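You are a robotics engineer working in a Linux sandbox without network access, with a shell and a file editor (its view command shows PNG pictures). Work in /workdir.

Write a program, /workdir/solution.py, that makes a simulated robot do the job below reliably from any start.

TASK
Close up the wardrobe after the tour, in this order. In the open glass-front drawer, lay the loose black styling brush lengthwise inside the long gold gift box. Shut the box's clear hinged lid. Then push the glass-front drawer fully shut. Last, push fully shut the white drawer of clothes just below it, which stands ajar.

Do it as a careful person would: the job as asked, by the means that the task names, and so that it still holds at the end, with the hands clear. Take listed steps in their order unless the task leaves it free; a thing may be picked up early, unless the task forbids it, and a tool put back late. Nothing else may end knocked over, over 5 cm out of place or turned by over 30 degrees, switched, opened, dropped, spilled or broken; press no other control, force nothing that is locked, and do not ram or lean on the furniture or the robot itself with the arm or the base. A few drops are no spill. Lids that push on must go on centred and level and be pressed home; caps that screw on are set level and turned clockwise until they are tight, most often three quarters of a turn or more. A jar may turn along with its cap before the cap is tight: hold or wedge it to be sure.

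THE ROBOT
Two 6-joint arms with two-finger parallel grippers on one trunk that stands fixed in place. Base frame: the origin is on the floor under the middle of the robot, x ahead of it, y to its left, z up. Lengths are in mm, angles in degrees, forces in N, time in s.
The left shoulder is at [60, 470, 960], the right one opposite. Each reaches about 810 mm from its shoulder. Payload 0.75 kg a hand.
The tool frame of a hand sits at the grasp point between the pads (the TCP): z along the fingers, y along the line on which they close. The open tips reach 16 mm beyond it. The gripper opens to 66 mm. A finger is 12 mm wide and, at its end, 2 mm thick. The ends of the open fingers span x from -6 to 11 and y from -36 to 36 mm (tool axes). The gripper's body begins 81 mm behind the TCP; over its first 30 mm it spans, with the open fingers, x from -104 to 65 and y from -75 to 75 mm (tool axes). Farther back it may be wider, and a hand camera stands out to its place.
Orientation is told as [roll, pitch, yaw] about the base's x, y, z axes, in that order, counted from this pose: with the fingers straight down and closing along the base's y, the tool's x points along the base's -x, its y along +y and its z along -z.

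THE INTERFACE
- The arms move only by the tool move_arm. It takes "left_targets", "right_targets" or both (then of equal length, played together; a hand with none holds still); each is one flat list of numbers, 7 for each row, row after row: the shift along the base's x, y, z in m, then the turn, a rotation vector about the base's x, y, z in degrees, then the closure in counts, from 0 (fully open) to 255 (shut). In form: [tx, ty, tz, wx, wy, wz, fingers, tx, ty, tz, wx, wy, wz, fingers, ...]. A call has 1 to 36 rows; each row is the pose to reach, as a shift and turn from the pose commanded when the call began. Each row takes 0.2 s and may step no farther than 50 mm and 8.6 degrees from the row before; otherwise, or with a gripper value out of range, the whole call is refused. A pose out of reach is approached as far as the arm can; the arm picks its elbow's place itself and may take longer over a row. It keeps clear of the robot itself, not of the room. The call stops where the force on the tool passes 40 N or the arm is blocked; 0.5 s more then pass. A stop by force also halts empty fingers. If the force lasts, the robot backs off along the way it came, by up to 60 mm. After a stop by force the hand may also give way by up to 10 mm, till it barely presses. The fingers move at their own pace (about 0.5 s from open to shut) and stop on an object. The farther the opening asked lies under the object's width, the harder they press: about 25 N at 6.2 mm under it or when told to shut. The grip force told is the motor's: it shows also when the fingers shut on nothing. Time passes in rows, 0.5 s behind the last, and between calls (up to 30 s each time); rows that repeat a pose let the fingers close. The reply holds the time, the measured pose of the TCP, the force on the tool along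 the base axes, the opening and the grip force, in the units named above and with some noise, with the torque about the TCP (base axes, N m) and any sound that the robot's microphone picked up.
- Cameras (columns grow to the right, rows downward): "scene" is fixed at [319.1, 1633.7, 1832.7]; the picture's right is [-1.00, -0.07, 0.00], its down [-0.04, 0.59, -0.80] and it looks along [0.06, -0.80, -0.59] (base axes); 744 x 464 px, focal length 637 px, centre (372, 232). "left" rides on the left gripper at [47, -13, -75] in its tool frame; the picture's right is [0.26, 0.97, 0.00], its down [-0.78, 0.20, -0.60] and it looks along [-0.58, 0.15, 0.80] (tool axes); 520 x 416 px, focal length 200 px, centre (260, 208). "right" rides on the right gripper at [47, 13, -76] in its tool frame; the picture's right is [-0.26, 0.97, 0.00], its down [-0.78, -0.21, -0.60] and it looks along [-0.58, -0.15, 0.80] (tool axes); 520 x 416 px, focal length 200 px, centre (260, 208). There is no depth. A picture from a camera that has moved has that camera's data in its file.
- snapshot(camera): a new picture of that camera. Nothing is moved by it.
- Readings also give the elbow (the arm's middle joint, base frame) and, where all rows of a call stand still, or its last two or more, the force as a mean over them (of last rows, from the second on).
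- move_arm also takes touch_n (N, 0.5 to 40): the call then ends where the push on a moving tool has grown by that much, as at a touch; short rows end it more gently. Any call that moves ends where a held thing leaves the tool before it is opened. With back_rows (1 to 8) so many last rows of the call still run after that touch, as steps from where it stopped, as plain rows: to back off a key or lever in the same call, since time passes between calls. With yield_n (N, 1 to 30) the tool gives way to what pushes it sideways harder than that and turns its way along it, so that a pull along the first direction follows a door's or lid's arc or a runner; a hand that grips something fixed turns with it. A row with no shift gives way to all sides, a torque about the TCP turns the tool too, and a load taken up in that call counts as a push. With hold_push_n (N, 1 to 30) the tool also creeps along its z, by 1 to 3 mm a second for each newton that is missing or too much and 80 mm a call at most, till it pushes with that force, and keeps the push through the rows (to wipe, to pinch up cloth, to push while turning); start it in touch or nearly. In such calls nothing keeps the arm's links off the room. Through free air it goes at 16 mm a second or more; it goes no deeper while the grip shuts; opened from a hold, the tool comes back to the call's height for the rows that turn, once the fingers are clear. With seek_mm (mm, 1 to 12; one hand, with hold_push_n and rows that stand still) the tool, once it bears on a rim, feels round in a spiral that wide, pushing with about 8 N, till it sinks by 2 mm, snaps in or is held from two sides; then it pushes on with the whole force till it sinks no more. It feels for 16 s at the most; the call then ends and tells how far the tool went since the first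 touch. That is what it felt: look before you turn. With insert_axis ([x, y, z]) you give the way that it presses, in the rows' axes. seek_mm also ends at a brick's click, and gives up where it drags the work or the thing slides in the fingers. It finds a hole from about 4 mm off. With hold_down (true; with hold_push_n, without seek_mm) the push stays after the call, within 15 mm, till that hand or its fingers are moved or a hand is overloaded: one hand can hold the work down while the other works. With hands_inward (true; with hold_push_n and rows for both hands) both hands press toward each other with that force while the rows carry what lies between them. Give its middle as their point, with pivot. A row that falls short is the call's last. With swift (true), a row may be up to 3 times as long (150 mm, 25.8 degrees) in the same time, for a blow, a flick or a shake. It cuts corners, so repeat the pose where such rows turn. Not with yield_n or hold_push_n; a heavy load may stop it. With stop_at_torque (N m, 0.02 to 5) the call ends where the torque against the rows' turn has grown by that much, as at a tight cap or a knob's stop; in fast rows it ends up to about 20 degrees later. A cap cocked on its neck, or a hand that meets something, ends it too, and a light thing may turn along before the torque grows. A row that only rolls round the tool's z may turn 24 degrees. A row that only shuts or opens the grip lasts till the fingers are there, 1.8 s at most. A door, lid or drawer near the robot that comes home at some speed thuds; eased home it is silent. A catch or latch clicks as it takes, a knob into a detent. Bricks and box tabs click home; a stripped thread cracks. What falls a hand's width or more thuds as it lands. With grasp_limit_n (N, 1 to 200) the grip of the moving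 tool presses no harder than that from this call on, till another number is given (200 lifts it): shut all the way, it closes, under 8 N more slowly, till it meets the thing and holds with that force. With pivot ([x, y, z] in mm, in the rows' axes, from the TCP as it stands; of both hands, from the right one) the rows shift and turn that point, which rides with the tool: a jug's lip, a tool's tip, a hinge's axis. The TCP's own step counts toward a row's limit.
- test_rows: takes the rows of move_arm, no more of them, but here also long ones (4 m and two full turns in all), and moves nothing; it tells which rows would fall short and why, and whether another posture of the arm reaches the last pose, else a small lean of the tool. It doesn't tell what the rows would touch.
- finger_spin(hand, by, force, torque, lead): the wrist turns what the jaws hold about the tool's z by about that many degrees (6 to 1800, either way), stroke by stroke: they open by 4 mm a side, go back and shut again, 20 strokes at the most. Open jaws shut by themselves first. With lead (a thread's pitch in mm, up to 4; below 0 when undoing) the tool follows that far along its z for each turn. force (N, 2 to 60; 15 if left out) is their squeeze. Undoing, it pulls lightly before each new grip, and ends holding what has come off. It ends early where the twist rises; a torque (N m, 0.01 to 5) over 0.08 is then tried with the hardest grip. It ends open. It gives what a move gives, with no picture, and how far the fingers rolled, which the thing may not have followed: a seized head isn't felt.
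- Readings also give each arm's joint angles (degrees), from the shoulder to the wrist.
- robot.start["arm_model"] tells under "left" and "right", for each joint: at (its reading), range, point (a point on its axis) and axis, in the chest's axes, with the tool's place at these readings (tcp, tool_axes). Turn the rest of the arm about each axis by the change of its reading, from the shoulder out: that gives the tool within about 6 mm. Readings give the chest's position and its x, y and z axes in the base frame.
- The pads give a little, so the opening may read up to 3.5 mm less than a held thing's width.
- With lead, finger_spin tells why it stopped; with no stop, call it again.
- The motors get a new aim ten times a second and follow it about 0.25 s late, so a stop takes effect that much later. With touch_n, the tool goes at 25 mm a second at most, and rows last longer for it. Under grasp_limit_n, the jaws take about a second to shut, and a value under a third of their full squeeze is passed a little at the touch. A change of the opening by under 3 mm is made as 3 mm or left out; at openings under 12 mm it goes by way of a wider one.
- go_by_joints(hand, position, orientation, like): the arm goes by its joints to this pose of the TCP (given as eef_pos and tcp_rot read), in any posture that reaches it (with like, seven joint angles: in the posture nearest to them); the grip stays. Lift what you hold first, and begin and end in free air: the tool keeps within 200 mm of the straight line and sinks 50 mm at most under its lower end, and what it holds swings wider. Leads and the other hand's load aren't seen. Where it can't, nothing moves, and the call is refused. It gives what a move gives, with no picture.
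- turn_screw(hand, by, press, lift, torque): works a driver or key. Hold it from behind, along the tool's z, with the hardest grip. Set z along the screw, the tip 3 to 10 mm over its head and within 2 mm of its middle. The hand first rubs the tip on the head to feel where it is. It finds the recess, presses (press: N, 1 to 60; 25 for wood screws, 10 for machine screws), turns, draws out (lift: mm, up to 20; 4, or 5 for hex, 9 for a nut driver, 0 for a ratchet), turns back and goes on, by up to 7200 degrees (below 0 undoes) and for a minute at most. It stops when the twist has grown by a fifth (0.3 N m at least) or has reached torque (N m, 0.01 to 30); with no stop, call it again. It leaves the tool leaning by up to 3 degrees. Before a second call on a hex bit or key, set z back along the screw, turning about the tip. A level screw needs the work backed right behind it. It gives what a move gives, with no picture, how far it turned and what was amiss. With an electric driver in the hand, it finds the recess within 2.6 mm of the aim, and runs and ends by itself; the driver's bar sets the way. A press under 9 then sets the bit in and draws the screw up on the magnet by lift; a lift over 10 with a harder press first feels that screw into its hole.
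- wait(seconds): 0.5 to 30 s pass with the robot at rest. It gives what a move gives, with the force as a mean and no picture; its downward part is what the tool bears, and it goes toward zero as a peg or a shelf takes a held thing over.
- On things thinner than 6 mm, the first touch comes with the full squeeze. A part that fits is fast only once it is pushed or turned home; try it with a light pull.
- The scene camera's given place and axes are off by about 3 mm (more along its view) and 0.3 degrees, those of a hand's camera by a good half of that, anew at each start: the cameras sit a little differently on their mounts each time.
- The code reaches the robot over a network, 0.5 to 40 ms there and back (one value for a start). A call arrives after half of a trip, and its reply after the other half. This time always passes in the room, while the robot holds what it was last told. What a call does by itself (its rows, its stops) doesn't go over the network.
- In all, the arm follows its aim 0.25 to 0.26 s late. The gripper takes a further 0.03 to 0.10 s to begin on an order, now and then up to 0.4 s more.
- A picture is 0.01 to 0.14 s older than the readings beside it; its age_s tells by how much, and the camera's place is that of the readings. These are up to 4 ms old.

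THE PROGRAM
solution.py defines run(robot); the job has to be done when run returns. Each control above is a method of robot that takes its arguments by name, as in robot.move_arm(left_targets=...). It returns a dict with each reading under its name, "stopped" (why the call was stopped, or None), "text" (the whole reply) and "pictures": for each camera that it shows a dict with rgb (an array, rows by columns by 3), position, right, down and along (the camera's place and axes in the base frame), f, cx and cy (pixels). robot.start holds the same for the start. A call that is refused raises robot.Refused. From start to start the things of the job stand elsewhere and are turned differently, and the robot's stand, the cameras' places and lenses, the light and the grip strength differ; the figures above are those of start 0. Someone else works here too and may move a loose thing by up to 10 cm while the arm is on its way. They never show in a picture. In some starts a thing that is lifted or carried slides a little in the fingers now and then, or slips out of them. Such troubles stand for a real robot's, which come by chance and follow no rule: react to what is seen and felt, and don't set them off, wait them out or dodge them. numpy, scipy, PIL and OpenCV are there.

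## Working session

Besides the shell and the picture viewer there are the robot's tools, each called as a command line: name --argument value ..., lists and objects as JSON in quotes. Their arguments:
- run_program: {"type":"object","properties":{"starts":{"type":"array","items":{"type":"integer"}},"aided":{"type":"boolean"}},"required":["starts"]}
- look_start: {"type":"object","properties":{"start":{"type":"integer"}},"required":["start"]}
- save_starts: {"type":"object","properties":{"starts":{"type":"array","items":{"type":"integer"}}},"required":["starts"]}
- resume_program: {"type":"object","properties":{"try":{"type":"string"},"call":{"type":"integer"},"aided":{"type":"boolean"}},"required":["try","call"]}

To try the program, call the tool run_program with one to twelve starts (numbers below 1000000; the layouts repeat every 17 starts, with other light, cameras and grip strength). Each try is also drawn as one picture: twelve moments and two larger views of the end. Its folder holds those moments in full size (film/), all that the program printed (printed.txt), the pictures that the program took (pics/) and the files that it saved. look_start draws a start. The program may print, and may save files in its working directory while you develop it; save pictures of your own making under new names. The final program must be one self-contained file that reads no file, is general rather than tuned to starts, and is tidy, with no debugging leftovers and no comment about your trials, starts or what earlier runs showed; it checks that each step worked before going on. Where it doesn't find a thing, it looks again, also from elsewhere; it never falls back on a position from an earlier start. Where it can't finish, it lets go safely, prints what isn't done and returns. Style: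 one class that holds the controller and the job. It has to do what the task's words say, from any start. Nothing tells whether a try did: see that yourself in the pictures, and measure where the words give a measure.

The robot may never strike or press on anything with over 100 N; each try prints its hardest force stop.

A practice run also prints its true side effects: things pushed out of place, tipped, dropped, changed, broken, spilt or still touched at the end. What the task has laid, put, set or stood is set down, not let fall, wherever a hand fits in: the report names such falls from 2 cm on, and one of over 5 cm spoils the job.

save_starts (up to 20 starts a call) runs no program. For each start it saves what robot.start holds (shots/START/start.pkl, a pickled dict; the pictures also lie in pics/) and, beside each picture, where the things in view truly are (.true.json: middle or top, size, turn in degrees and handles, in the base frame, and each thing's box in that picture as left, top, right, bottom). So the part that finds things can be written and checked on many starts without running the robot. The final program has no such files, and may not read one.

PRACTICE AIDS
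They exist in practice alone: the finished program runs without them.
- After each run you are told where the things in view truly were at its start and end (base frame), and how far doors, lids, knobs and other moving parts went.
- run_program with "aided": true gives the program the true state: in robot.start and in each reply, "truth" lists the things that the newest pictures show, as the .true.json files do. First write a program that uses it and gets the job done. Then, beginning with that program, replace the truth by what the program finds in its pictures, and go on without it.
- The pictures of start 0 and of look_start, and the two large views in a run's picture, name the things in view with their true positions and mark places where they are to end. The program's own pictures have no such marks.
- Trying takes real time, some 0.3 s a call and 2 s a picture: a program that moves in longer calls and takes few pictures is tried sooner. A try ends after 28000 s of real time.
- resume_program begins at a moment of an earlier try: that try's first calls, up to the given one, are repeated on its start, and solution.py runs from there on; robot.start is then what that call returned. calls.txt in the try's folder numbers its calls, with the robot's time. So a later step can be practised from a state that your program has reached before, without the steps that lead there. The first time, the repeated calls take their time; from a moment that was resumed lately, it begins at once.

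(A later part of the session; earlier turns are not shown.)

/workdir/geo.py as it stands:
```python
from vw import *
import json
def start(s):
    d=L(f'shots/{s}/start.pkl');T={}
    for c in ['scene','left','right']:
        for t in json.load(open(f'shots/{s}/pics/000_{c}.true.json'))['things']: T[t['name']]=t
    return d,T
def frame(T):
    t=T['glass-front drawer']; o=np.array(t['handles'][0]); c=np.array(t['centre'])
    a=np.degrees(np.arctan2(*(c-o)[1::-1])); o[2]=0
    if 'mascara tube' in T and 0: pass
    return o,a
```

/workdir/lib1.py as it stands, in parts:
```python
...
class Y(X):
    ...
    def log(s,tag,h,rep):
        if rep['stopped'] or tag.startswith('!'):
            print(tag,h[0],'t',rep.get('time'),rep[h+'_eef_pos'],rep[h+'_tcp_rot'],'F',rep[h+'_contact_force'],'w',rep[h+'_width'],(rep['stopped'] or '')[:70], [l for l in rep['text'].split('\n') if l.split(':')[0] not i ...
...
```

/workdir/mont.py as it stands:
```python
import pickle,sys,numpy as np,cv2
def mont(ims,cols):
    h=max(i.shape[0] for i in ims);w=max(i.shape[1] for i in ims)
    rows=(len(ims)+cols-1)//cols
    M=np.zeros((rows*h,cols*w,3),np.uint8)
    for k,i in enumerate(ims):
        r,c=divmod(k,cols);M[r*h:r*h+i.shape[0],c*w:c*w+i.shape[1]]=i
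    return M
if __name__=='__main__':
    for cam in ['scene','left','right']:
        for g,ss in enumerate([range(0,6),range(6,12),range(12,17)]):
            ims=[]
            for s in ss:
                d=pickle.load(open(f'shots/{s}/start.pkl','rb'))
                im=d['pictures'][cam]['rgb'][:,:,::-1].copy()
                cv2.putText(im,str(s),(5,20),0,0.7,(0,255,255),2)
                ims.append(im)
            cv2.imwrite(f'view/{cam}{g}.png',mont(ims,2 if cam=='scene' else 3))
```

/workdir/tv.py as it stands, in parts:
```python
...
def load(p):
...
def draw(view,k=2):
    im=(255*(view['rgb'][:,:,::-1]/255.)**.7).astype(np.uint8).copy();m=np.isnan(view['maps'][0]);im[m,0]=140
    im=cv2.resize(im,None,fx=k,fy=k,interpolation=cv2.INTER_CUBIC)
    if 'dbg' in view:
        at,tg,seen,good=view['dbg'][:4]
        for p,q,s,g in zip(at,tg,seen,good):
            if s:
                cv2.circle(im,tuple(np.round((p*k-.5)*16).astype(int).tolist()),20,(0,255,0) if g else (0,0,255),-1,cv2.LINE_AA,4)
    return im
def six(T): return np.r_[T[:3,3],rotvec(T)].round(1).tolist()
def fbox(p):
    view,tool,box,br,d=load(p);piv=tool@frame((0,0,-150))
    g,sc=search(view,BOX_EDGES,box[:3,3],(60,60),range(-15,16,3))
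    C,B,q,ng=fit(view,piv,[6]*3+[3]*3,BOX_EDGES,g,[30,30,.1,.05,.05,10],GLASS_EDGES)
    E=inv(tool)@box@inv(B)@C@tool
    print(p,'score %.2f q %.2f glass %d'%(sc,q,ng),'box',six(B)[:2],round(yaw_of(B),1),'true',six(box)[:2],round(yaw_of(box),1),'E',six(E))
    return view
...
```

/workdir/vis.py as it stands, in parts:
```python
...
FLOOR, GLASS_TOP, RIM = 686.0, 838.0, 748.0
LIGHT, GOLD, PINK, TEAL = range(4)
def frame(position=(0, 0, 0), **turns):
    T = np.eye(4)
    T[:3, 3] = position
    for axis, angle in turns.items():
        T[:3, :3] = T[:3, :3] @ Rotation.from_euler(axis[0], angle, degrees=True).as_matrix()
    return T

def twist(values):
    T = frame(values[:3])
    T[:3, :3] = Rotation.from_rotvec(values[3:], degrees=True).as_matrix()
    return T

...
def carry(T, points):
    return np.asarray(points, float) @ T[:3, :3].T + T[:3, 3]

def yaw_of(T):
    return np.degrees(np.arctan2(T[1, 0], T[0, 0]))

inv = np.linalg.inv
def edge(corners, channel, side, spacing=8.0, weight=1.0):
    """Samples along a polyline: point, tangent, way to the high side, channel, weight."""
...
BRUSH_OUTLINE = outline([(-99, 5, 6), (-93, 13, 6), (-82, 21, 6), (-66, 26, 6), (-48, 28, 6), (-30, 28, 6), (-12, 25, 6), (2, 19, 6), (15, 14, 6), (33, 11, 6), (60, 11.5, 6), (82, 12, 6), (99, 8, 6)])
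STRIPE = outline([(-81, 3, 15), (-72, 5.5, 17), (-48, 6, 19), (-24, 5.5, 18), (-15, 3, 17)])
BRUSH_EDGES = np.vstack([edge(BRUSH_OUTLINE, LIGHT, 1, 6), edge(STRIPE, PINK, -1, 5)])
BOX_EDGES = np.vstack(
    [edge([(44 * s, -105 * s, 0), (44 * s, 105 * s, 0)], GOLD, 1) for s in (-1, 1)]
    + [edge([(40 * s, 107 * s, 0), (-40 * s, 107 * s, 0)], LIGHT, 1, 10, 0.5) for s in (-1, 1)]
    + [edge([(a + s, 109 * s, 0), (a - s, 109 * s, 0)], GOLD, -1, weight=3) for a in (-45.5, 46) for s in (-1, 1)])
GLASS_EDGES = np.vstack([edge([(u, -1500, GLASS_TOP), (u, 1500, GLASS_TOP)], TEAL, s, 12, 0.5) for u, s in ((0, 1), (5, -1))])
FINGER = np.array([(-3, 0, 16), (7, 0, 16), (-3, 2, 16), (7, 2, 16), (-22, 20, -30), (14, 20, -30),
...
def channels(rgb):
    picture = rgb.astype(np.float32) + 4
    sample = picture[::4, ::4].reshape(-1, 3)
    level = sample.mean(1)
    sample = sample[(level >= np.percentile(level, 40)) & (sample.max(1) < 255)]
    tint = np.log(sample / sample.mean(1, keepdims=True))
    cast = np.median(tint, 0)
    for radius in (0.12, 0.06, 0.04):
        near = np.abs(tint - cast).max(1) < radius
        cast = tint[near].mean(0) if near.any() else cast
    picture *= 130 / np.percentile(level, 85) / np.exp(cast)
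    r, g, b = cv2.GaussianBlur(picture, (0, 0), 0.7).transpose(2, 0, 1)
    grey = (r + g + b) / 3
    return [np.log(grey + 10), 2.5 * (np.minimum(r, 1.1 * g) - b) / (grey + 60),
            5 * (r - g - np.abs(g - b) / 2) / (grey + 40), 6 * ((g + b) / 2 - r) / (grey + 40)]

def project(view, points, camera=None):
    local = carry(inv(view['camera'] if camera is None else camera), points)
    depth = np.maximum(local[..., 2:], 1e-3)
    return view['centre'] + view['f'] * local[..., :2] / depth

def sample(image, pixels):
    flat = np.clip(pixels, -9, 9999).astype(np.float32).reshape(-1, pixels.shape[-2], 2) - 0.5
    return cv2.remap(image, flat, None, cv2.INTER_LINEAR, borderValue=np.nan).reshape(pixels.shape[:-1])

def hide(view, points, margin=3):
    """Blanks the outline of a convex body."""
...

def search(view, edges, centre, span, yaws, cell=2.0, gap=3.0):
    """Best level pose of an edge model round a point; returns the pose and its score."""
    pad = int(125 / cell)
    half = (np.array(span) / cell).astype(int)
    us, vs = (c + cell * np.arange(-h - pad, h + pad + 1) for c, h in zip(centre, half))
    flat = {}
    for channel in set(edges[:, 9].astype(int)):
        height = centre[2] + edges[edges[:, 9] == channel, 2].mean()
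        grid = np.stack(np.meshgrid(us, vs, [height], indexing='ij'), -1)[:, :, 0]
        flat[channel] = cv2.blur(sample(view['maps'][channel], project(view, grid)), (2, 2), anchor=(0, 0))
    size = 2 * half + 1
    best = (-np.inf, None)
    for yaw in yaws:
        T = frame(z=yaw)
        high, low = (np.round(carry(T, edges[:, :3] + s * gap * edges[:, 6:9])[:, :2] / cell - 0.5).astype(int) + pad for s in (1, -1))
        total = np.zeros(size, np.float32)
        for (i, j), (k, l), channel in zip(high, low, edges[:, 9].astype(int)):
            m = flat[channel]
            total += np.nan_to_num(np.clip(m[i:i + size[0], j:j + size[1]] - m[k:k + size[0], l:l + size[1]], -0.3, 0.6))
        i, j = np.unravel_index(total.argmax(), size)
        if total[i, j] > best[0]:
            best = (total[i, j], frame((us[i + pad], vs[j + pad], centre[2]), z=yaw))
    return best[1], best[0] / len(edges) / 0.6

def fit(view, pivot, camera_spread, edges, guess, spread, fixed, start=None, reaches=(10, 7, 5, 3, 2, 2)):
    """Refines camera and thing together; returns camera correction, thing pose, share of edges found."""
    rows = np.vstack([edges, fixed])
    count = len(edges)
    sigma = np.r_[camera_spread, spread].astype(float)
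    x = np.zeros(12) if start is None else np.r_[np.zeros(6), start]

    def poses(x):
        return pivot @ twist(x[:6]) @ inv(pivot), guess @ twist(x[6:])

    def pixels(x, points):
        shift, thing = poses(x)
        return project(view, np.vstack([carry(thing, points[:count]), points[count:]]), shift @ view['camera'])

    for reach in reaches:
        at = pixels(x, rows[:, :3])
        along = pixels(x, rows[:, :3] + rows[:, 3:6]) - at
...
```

View /workdir/view/z.png

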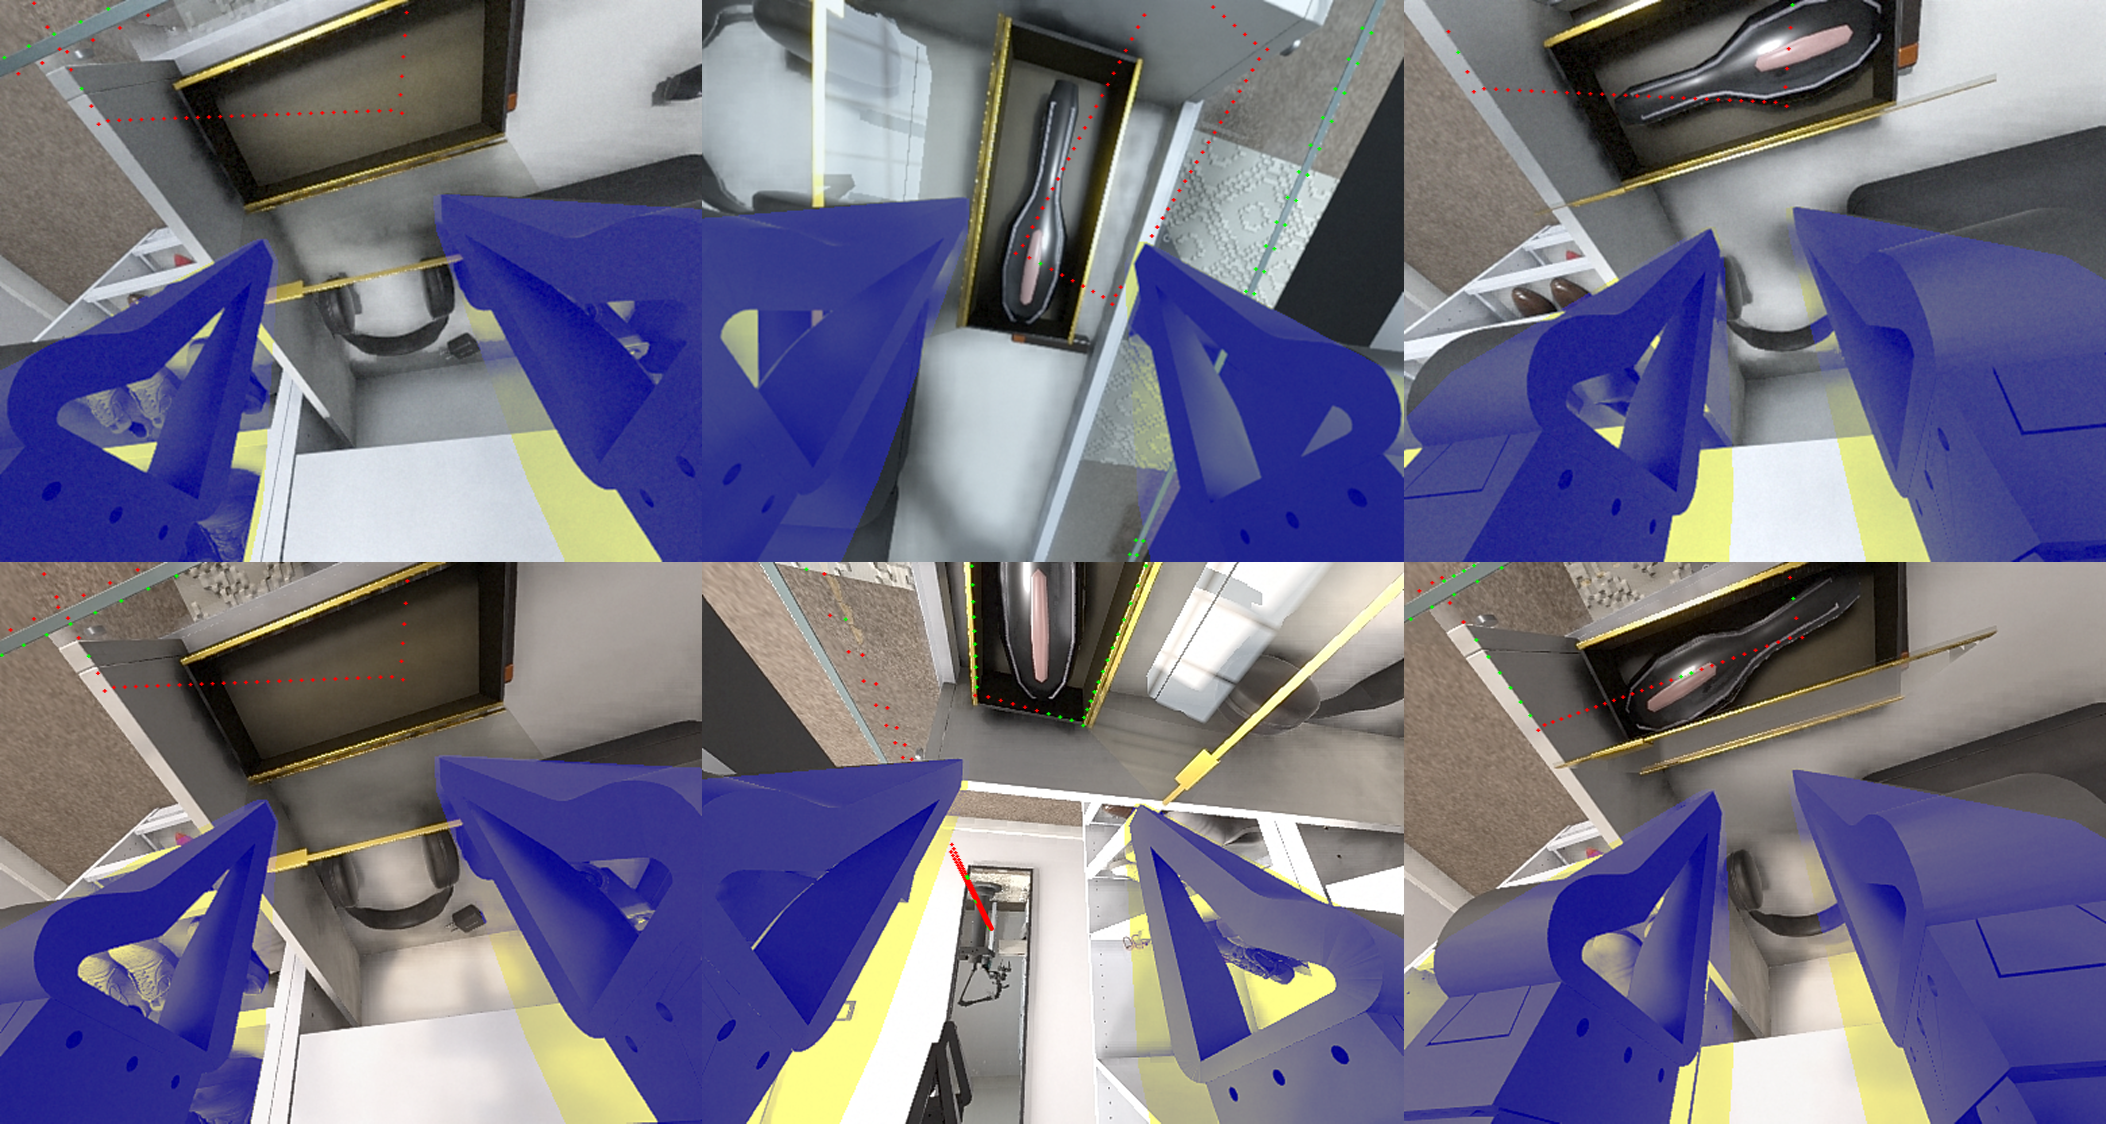

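```bash
cd /workdir; python3 - <<'E'
s=open('vis.py').read()
i=s.index('def search(');s=s[:i]+'''def search(view, edges, centre, span, yaws, cell=2.0, gap=3.0):
    """Best level pose of an edge model round a point; returns the pose and its score."""
    pad = int((np.linalg.norm(edges[:, :2], axis=1).max() + 10) / cell)
    half = (np.array(span) / cell).astype(int)
    us, vs = (c + cell * np.arange(-h - pad, h + pad + 1) for c, h in zip(centre, half))
    flat = {}
    for channel in set(edges[:, 9].astype(int)):
        height = centre[2] + edges[edges[:, 9] == channel, 2].mean()
        grid = np.stack(np.meshgrid(us, vs, [height], indexing='ij'), -1)[:, :, 0]
        flat[channel] = cv2.GaussianBlur(sample(view['maps'][channel], project(view, grid)), (3, 3), 0.7)
    size = 2 * half + 1
    best = (-np.inf, None)
    for yaw in yaws:
        T = frame(z=yaw)
        high, low = (np.round(carry(T, edges[:, :3] + s * gap * edges[:, 6:9])[:, :2] / cell).astype(int) + pad for s in (1, -1))
        total = np.zeros(size, np.float32)
        for (i, j), (k, l), channel in zip(high, low, edges[:, 9].astype(int)):
            m = flat[channel]
            total += np.nan_to_num(np.clip(m[i:i + size[0], j:j + size[1]] - m[k:k + size[0], l:l + size[1]], -0.4, 0.6))
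        i, j = np.unravel_index(total.argmax(), size)
        if total[i, j] > best[0]:
            best = (total[i, j], frame((us[i + pad], vs[j + pad], centre[2]), z=yaw))
    return best[1], best[0] / len(edges) / 0.6

def fit(view, pivot, camera_spread, parts, reaches=(0, 8, 6, 4, 3, 2, 2)):
    """Refines the camera and the parts (edges, expected pose, its spread, coarse pose) together.

    Returns the camera's correction, the parts' poses and the share of each part's edges that was found."""
    rows = np.vstack([part[0] for part in parts])
    owner = np.concatenate([[i] * len(part[0]) for i, part in enumerate(parts)])
    sigma = np.concatenate([camera_spread] + [part[2] for part in parts])
    free = np.eye(len(sigma))[sigma > 0] * sigma[sigma > 0, None]
    x = np.zeros(len(free))

    def poses(x):
        steps = (x @ free).reshape(-1, 6)
        return [pivot @ twist(steps[0]) @ inv(pivot)] + [part[1] @ twist(step) for part, step in zip(parts, steps[1:])]

    def pixels(placed, points):
        world = np.vstack([carry(T, points[owner == i]) for i, T in enumerate(placed[1:])])
        return project(view, world, placed[0] @ view['camera'])

    for reach in reaches:
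        placed = poses(x) if reach else [np.eye(4)] + [part[3] for part in parts]
        at = pixels(placed, rows[:, :3])
        along = pixels(placed, rows[:, :3] + rows[:, 3:6]) - at
        normal = along[:, ::-1] * (1, -1) / (np.linalg.norm(along, axis=1, keepdims=True) + 1e-9)
        normal *= np.sign(((pixels(placed, rows[:, :3] + rows[:, 6:9]) - at) * normal).sum(1, keepdims=True))
        seen = np.isfinite(sample(view['maps'][0], at))
        strength, target = 0.1 * seen, at
        if reach:
            offsets = np.arange(-reach - 2, reach + 2.1, 0.5)
            probes = at[:, None] + offsets[:, None] * normal[:, None]
            profile = np.zeros(probes.shape[:2])
            for channel in set(rows[:, 9].astype(int)):
                chosen = rows[:, 9] == channel
                profile[chosen] = sample(view['maps'][channel], probes[chosen])
            rise = np.nan_to_num(profile[:, 6:] + profile[:, 5:-1] - profile[:, 1:-5] - profile[:, :-6]) / 2
            offsets = offsets[3:-3]
            peak = (rise * np.exp(-0.3 * (offsets / reach) ** 2))[:, 1:-1].argmax(1) + 1
            a, b, c = (rise[np.arange(len(rows)), peak + k] for k in (-1, 0, 1))
            found = offsets[peak] + 0.25 * np.clip((a - c) / np.minimum(a - 2 * b + c, -1e-6), -1, 1)
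            strength = np.clip((b - 0.08) / 0.25, 0, 1) * seen
            target = at + found[:, None] * normal
        for _ in range(4):
            at = pixels(poses(x), rows[:, :3])
            miss = ((target - at) * normal).sum(1) * seen
            J = np.stack([((pixels(poses(x + 1e-3 * e), rows[:, :3]) - at) * normal).sum(1) * seen * 1e3 for e in np.eye(len(x))], 1)
            w = rows[:, 10] * strength / (1 + (miss / (0.3 * reach + 0.4)) ** 2 * (reach > 0)) ** 2 / 2
            x += np.linalg.solve(J.T @ (w[:, None] * J) + np.eye(len(x)), J.T @ (w * miss) - x)
    good = (strength > 0.3) & (np.abs(miss) < 1.5)
    view['dbg'] = (at, target, seen, good, miss, normal, strength)
    placed = poses(x)
    return placed[0], placed[1:], [good[owner == i].sum() / max(seen[owner == i].sum(), 20) for i in range(len(parts))]
'''
s=s.replace("GLASS_EDGES = np.vstack([edge([(u, -1500, GLASS_TOP), (u, 1500, GLASS_TOP)], TEAL, s, 12, 0.5) for u, s in ((0, 1), (5, -1))])","GLASS_EDGES = np.vstack([edge([(u, -240, 0), (u, 240, 0)], TEAL, s, 10, 0.5) for u, s in ((0, 1), (5, -1))])")
s=s.replace("flat = np.clip(pixels, -9, 9999).astype(np.float32).reshape(-1, pixels.shape[-2], 2) - 0.5","flat = np.clip(pixels, -9, 9999).astype(np.float32).reshape(-1, pixels.shape[-2], 2) - 0.5")
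open('vis.py','w').write(s)
s=open('tv.py').read()
i=s.index('def fbox');s=s[:i]+'''def fthing(p,kind='box',held=False):
    view,tool,box,br,d=load(p);piv=tool@frame((0,0,-150))
    if kind=='box':
        if held: view=hide(view,carry(br,np.r_[BRUSH_OUTLINE*1.1,STRIPE]))
        ed=BOX_EDGES;g,sc=search(view,ed,box[:3,3],(60,60),range(-15,16,3));tr=box
    else:
        ed=BRUSH_EDGES;g,sc=search(view,ed,br[:3,3],(100,150),range(0,360,5));tr=br
    parts=[(ed,g,[30,30,0,0,0,10],g)]
    G0=frame((0,np.clip(view['camera'][1,3],-240,240),GLASS_TOP));gg,gs=search(view,GLASS_EDGES,G0[:3,3],(30,0),np.arange(-9,9.1,1),1,2.5)
    if gs>.06: parts.append((GLASS_EDGES,G0,[0]*6,gg))
    C,P,q=fit(view,piv,[6]*3+[3]*3,parts);B=P[0]
    E=inv(tool)@tr@inv(B)@C@tool
    print(p[5:],'sc %.2f %.2f'%(sc,gs),np.round(q,2),six(B)[:2],round(yaw_of(B),1),'true',six(tr)[:2],round(yaw_of(tr),1),'E',six(E))
    return view
if __name__=='__main__':
    V=[fthing(f'runs/007_start{s}/{n}.pkl') for s in (5,12) for n in ('a_right','m_left','p_right')]
    cv2.imwrite('view/z.png',mont([draw(v,1.35) for v in V],3))
'''
s=s.replace("im[m,0]=140","im[m,0]=np.maximum(im[m,0],90)")
open('tv.py','w').write(s)
E
time python3 tv.py
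```

```text
007_start5/a_right.pkl sc 0.38 0.13 [0.81 0.29] [31.1, -336.0] 0.0 true [64.8, -334.3] 0.4 E [-17.1, -0.5, -5.4, 1.1, 4.8, 0.4]
007_start5/m_left.pkl sc 0.52 0.31 [0.65 1.  ] [111.1, -353.3] 5.2 true [110.7, -336.4] 2.4 E [-12.8, -4.0, -6.7, -1.2, 1.1, 1.5]
007_start5/p_right.pkl sc 0.52 0.03 [0.86] [76.0, -351.0] 2.6 true [80.6, -339.0] 1.4 E [-5.0, 4.6, -0.4, 2.5, 0.1, 1.3]
007_start12/a_right.pkl sc 0.53 0.15 [0.94 0.5 ] [71.7, -328.5] -0.5 true [64.0, -334.0] -0.4 E [8.6, -5.3, -5.9, -0.0, -0.1, 2.1]
007_start12/m_left.pkl sc 0.41 0.20 [0.88 0.9 ] [84.6, -334.4] -1.8 true [86.0, -332.9] -2.4 E [4.2, 7.7, 3.7, -1.6, 0.3, 2.1]
007_start12/p_right.pkl sc 0.47 0.10 [0.52 0.33] [7.2, -401.7] -2.4 true [65.1, -331.0] -3.4 E [-34.1, 70.4, -3.6, 0.5, 6.2, 2.2]
real	0m1.591s
user	0m1.672s
sys	0m0.109s
```

View /workdir/view/z.png

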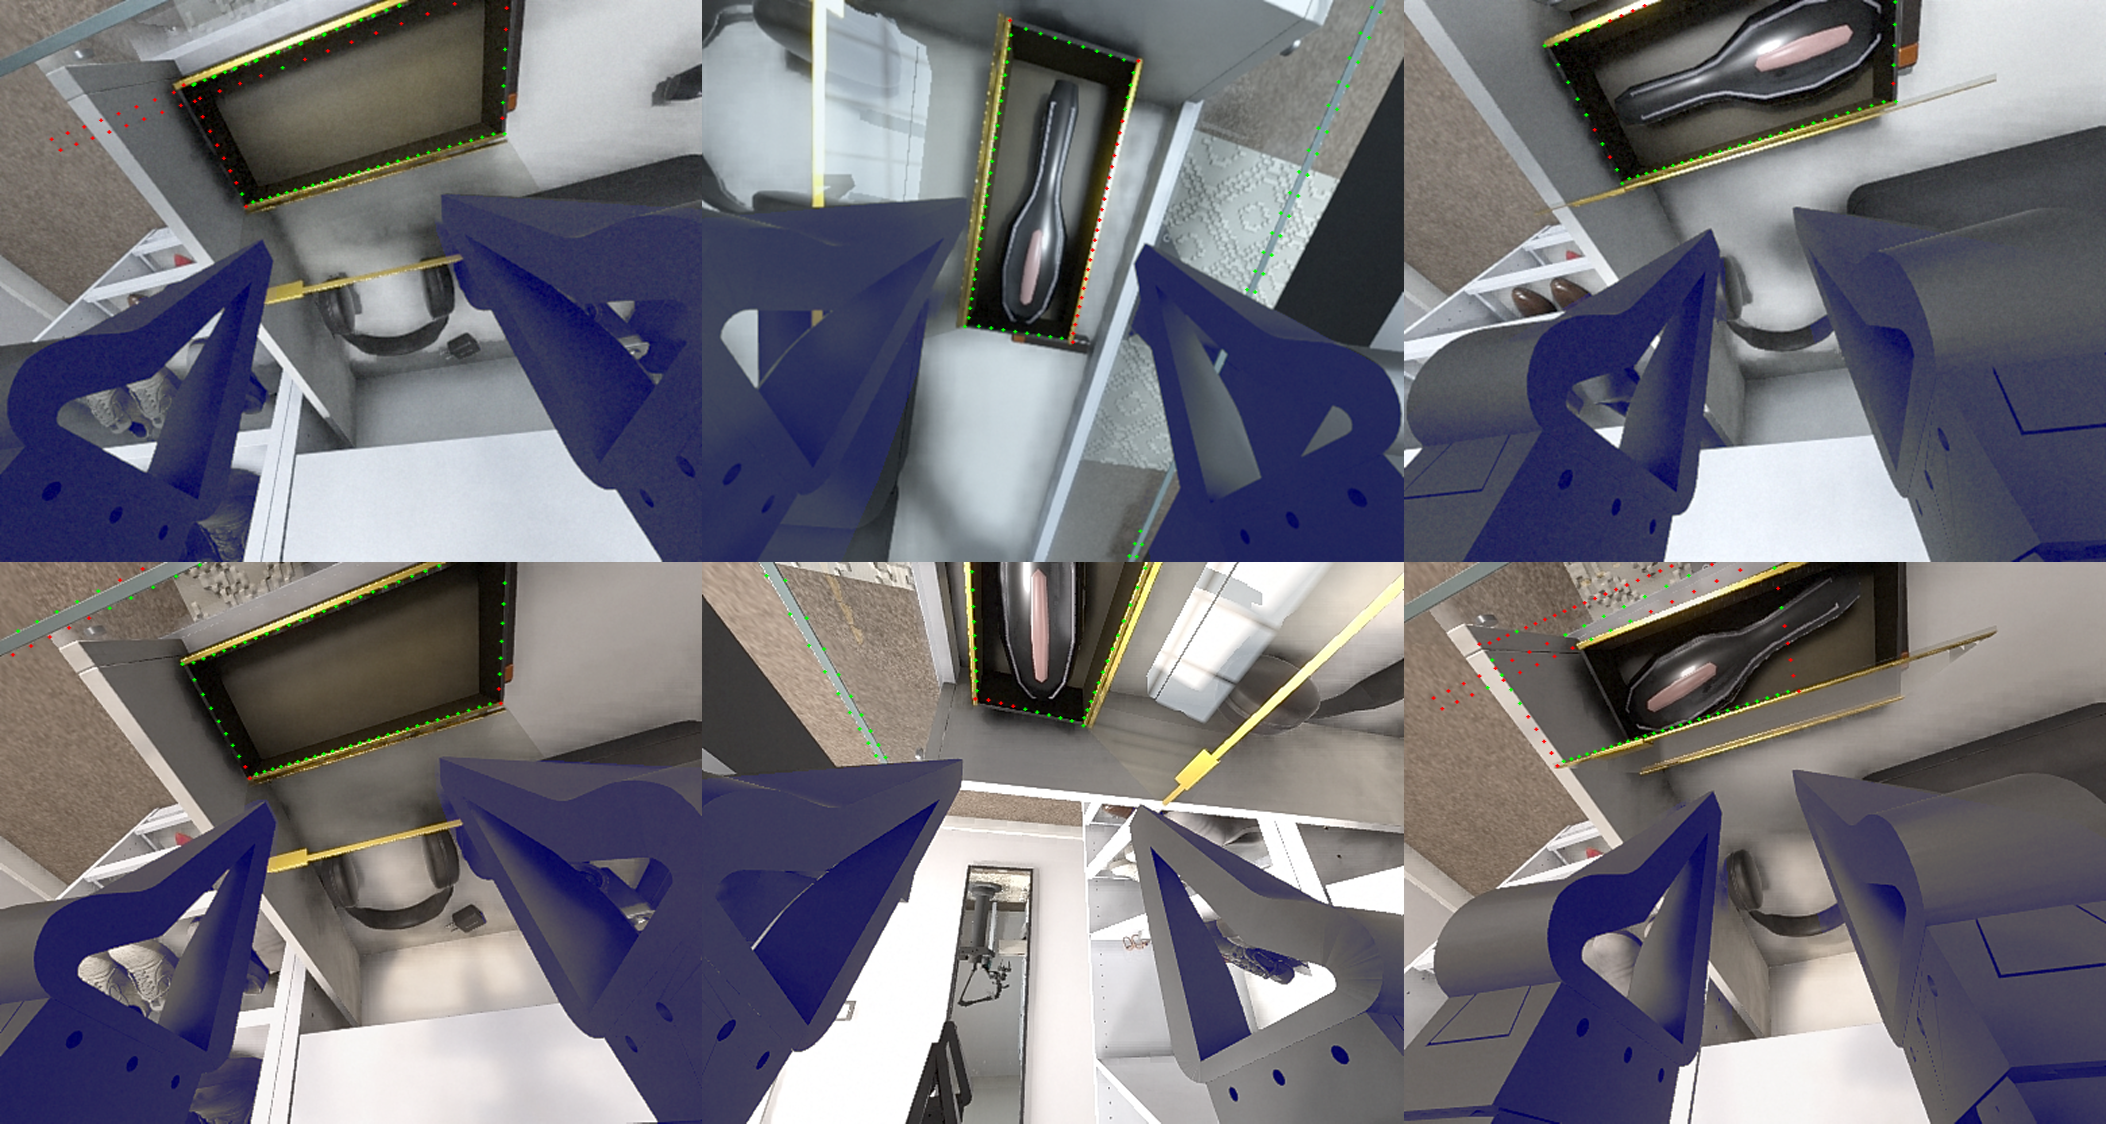

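```bash
cd /workdir; cat > f2.py <<'E'
from tv import *
import geo
def bal(rgb):
    picture = rgb.astype(np.float32) + 4
    sample = picture[::4, ::4].reshape(-1, 3);level = sample.mean(1)
    sample = sample[(level >= np.percentile(level, 40)) & (sample.max(1) < 255)]
    tint = np.log(sample / sample.mean(1, keepdims=True));cast = np.median(tint, 0)
    for radius in (0.12, 0.06, 0.04):
        near = np.abs(tint - cast).max(1) < radius;cast = tint[near].mean(0) if near.any() else cast
    return picture*130 / np.percentile(level, 85) / np.exp(cast)
def sceneview(s,cam='scene'):
    d,T=geo.start(s);o,a=geo.frame(T);D=frame(o,z=a);pic=d['pictures'][cam]
    c=frame(pic['position']);c[:3,:3]=np.array([pic['right'],pic['down'],pic['along']]).T
    return dict(camera=c,f=pic['f'],centre=np.array([pic['cx'],pic['cy']]),rgb=pic['rgb'],maps=channels(pic['rgb'])),D,T
if __name__=='__main__':
  rows=[]
  for s in range(17):
    v,D,T=sceneview(s);P=bal(v['rgb']);us=np.arange(-60,100,1.);vs=np.arange(-450,250,4.)
    g=np.stack(np.meshgrid(us,vs,[838.],indexing='ij'),-1)[:,:,0];px=project(v,carry(D,g))
    S=np.stack([sample(np.ascontiguousarray(P[...,c]),px) for c in range(3)],-1);m=np.nanmedian(S,1)
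    t=(m[:,1]-m[:,0])/(m.mean(1)+40);i=t[45:80].argmax()+45
    print(s,us[i],m[i].round(),m[i-7].round(),m[i+7].round(),'t',t[i].round(3),'other',np.r_[t[:i-6],t[i+7:]].max().round(3))
E
python3 f2.py
```

```text
0 9.0 [57. 60. 59.] [86. 85. 84.] [70. 66. 55.] t 0.036 other 0.002
1 -2.0 [73. 76. 72.] [94. 77. 62.] [78. 67. 53.] t 0.023 other 0.01
2 4.0 [59. 63. 61.] [82. 70. 58.] [73. 65. 56.] t 0.04 other 0.012
3 1.0 [71. 76. 75.] [66. 58. 50.] [77. 76. 74.] t 0.044 other 0.006
4 2.0 [68. 74. 72.] [67. 59. 51.] [70. 66. 60.] t 0.054 other 0.017
5 4.0 [72. 80. 80.] [51. 47. 40.] [80. 78. 75.] t 0.07 other 0.016
6 1.0 [76. 79. 75.] [90. 82. 73.] [79. 74. 68.] t 0.029 other 0.021
7 4.0 [58. 66. 67.] [103. 105. 106.] [51. 49. 44.] t 0.075 other 0.013
8 -3.0 [42. 46. 45.] [68. 68. 68.] [50. 48. 45.] t 0.048 other 0.01
9 0.0 [68. 74. 73.] [75. 66. 58.] [119. 119. 120.] t 0.054 other 0.011
10 2.0 [74. 78. 77.] [59. 51. 45.] [56. 53. 46.] t 0.041 other 0.014
11 4.0 [68. 75. 75.] [37. 34. 30.] [69. 66. 61.] t 0.061 other 0.012
12 -1.0 [77. 80. 76.] [87. 74. 63.] [73. 67. 58.] t 0.028 other -0.006
13 -2.0 [55. 59. 57.] [75. 65. 56.] [62. 59. 57.] t 0.037 other 0.014
14 4.0 [59. 64. 62.] [84. 72. 60.] [78. 73. 67.] t 0.048 other 0.022
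15 5.0 [78. 82. 77.] [63. 61. 57.] [55. 53. 49.] t 0.035 other 0.001
16 -4.0 [69. 73. 70.] [76. 67. 58.] [70. 66. 57.] t 0.032 other 0.016
```

```bash
cd /workdir; python3 - <<'E'
s=open('vis.py').read()
i=s.index('def fit(');s=s[:i]+'''def find_glass(view, centre, span, yaws, length):
    """The glass front's greenish top edge: its pose, its contrast and its two outermost seen points."""
    us, vs = np.arange(-span - 8, span + 8.5), np.arange(-length, length + 1, 4.0)
    grid = np.stack(np.meshgrid(us, vs, [0.0], indexing='ij'), -1)[:, :, 0]
    best = (None, 0.0, None)
    for yaw in yaws:
        T = frame((*centre, GLASS_TOP), z=yaw)
        teal = sample(view['maps'][TEAL], project(view, carry(T, grid)))
        seen = np.isfinite(teal[16:] + teal[8:-8] + teal[:-16])
        near, line, far = (np.where(seen, part, 0).sum(1) / np.maximum(seen.sum(1), 25) for part in (teal[16:], teal[8:-8], teal[:-16]))
        ridge = np.minimum(line - np.maximum(near, far), line + 0.01) * np.minimum(seen.sum(1) / 50, 1) ** 0.5
        ridge = np.convolve(ridge, [0.2, 0.2, 0.2, 0.2, 0.2], 'same')
        i = ridge.argmax()
        if ridge[i] > best[1] and seen[i].any():
            best = (T @ frame((us[i + 8], 0, 0)), ridge[i], carry(T, grid[i + 8][seen[i]][[0, -1]]))
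    return best

def fit(view, pivot, camera_spread, edges, coarse, expected, spread, glass=(), reaches=(0, 8, 6, 4, 3, 2, 2)):
    """Refines the camera's and a thing's pose together; returns both and the share of edges that was found."""
    sigma = np.r_[camera_spread, spread]
    free = np.diag(sigma)[sigma > 0]
    x = np.zeros(len(free))
    eye = view['camera'][:3, 3]

    def poses(x):
        steps = x @ free
        return pivot @ twist(steps[:6]) @ inv(pivot), expected @ twist(steps[6:])

    def pixels(shift, thing, points):
        return project(view, carry(thing, points), shift @ view['camera'])

    def misses(x):
        shift, thing = poses(x)
        (u, _, z), rays = carry(shift, eye), (np.reshape(glass, (-1, 3)) - eye) @ shift[:3, :3].T
        beside = (-u * rays[:, 2] - (GLASS_TOP - z) * rays[:, 0]) / np.hypot(rays[:, 0], rays[:, 2])
        return np.r_[((pixels(shift, thing, edges[:, :3]) - target) * normal).sum(1) * seen, beside]

    for reach in reaches:
        placed = poses(x) if reach else (np.eye(4), coarse)
        target = pixels(*placed, edges[:, :3])
        along = pixels(*placed, edges[:, :3] + edges[:, 3:6]) - target
        normal = along[:, ::-1] * (1, -1) / (np.linalg.norm(along, axis=1, keepdims=True) + 1e-9)
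        normal *= np.sign(((pixels(*placed, edges[:, :3] + edges[:, 6:9]) - target) * normal).sum(1, keepdims=True))
        seen = np.isfinite(sample(view['maps'][LIGHT], target))
        strength = 0.1 * seen
        if reach:
            offsets = np.arange(-reach - 2, reach + 2.1, 0.5)
            probes = target[:, None] + offsets[:, None] * normal[:, None]
            profile = np.zeros(probes.shape[:2])
            for channel in set(edges[:, 9].astype(int)):
                chosen = edges[:, 9] == channel
                profile[chosen] = sample(view['maps'][channel], probes[chosen])
            rise = np.nan_to_num(profile[:, 6:] + profile[:, 5:-1] - profile[:, 1:-5] - profile[:, :-6]) / 2
            offsets = offsets[3:-3]
            peak = (rise * np.exp(-0.3 * (offsets / reach) ** 2))[:, 1:-1].argmax(1) + 1
            a, b, c = (rise[np.arange(len(edges)), peak + k] for k in (-1, 0, 1))
            found = offsets[peak] + 0.25 * np.clip((a - c) / np.minimum(a - 2 * b + c, -1e-6), -1, 1)
            strength = np.clip((b - 0.08) / 0.25, 0, 1) * seen
            target = target + found[:, None] * normal
        for _ in range(4):
            miss = misses(x)
            J = np.stack([misses(x + 1e-3 * e) - miss for e in np.eye(len(x))], 1) * 1e3
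            w = np.r_[edges[:, 10] * strength / 2, [0.5] * len(glass)]
            if reach:
                w /= (1 + (miss / (0.3 * reach + 0.4)) ** 2) ** 2
            x -= np.linalg.solve(J.T @ (w[:, None] * J) + np.eye(len(x)), J.T @ (w * miss) + x)
    good = (strength > 0.3) & (np.abs(miss[:len(edges)]) < 1.5)
    view['dbg'] = (pixels(*poses(x), edges[:, :3]), target, seen, good, miss, normal, strength)
    return *poses(x), good.sum() / max(seen.sum(), 0.4 * len(edges))
'''
i=s.index('    return [np.log(grey + 10)');j=s.index('def project')
s=s[:i]+'''    light = np.log(grey + 10)
    gold = 2.5 * (np.minimum(r, 1.1 * g) - b) / (grey + 60)
    return [light, gold + 0.5 * light, 5 * (r - g - np.abs(g - b) / 2) / (grey + 40), np.clip((g - r) / (grey + 40), -0.04, 0.1)]

'''+s[j:]
s='\n'.join(l for l in s.split('\n') if not l.startswith('GLASS_EDGES'))
open('vis.py','w').write(s)
E
cat > f3.py <<'E'
from f2 import *
import time
for s in map(int,sys.argv[1:]) if len(sys.argv)>1 else range(17):
    v,D,T=sceneview(s);t0=time.time()
    G,sc,_=find_glass(v,(280,250),130,np.arange(-14,14.1,.5),420)
    e=inv(D)@G
    G[2,3]=0;v['camera']=inv(G)@v['camera']
    b,bs=search(v,BOX_EDGES,(100,-250,RIM),(70,300),range(-9,10,3));tb=inv(G)@frame(T['gift box']['centre'])
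    r,rs=search(v,BRUSH_EDGES,(105,b[1,3]+400,705),(80,250),range(0,360,6));t=T.get('styling brush');tr=inv(G)@frame(t['centre'],z=t['yaw'])
    print(s,'glass %.3f du %.1f dyaw %.1f'%(sc,e[0,3],yaw_of(e)),'box %.2f'%bs,(b-tb)[:2,3].round(),yaw_of(b).round(),'brush %.2f'%rs,(r-tr)[:2,3].round(),yaw_of(inv(tr)@r).round(),'%.1fs'%(time.time()-t0))
E
python3 f3.py; python3 -c "
from f2 import *
ims=[]
for s in (3,5):
    v,D,T=sceneview(s);im=draw(v,1.4)
    for P,col in [([(170,-700,833),(170,700,833)],(0,255,0)),(carry(D,[(365,-480,845),(365,480,845)]),(0,0,255)),(carry(D,[(10,-450,720),(10,450,720)]),(255,0,0)),(carry(D,[(0,-460,810),(365,-460,810)]),(255,0,255))]:
        for p in project(v,np.linspace(P[0],P[1],60)): cv2.circle(im,tuple(np.clip(p*1.4,-9,9999).astype(int).tolist()),1,col,-1)
    ims.append(im)
cv2.imwrite('view/z.png',mont(ims,2))
"
```

```text
0 glass 0.027 du 9.8 dyaw 0.2 box 0.64 [  9. -21.] 0.0 brush 0.69 [ 7. -9.] -2.0 0.8s
1 glass 0.009 du -1.1 dyaw -0.0 box 0.81 [ -2. -11.] 0.0 brush 0.75 [1. 0.] 1.0 0.7s
2 glass 0.021 du 4.3 dyaw 0.3 box 0.77 [  3. -20.] 0.0 brush 0.68 [  4. -13.] -1.0 0.6s
3 glass 0.037 du 0.9 dyaw -0.2 box 0.69 [-2. -3.] 0.0 brush 0.70 [1. 4.] 1.0 0.6s
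4 glass 0.039 du 2.3 dyaw 0.1 box 0.66 [ 1. 10.] 0.0 brush 0.71 [3. 3.] 3.0 0.6s
5 glass 0.043 du 5.7 dyaw -0.1 box 0.69 [ 2. 41.] 0.0 brush 0.65 [6. 6.] 1.0 0.6s
6 glass 0.023 du 0.7 dyaw 0.3 box 0.66 [-1. -7.] 0.0 brush 0.56 [-1.  1.] 2.0 0.6s
7 glass 0.061 du 3.3 dyaw 0.5 box 0.65 [ 4. -4.] 0.0 brush 0.73 [4. 6.] 0.0 0.7s
8 glass 0.049 du -4.1 dyaw -0.6 box 0.66 [-8. -1.] 0.0 brush 0.65 [-4.  3.] 0.0 0.8s
9 glass 0.035 du -1.2 dyaw 0.2 box 0.57 [ 0. 14.] 0.0 brush 0.62 [4. 8.] -4.0 0.6s
10 glass 0.043 du 2.5 dyaw -0.0 box 0.67 [  1. -10.] 0.0 brush 0.73 [ 3. -4.] 1.0 0.6s
11 glass 0.047 du 3.5 dyaw 0.1 box 0.61 [1. 2.] 0.0 brush 0.67 [ 2. -4.] -1.0 0.6s
12 glass 0.019 du -0.9 dyaw 0.1 box 0.78 [-2.  1.] 0.0 brush 0.75 [-4.  6.] -1.0 0.6s
13 glass 0.016 du -3.3 dyaw -0.5 box 0.76 [ -4. -18.] 0.0 brush 0.60 [-0. -7.] -2.0 0.6s
14 glass 0.024 du 3.7 dyaw 0.4 box 0.75 [ 4. -7.] 0.0 brush 0.66 [4. 2.] 1.0 0.7s
15 glass 0.040 du 5.7 dyaw 0.3 box 0.64 [ 6. -2.] 0.0 brush 0.63 [3. 3.] 2.0 0.6s
16 glass 0.028 du -4.2 dyaw -0.4 box 0.73 [ -7. -14.] 0.0 brush 0.70 [-3. -4.] -0.0 0.6s
```

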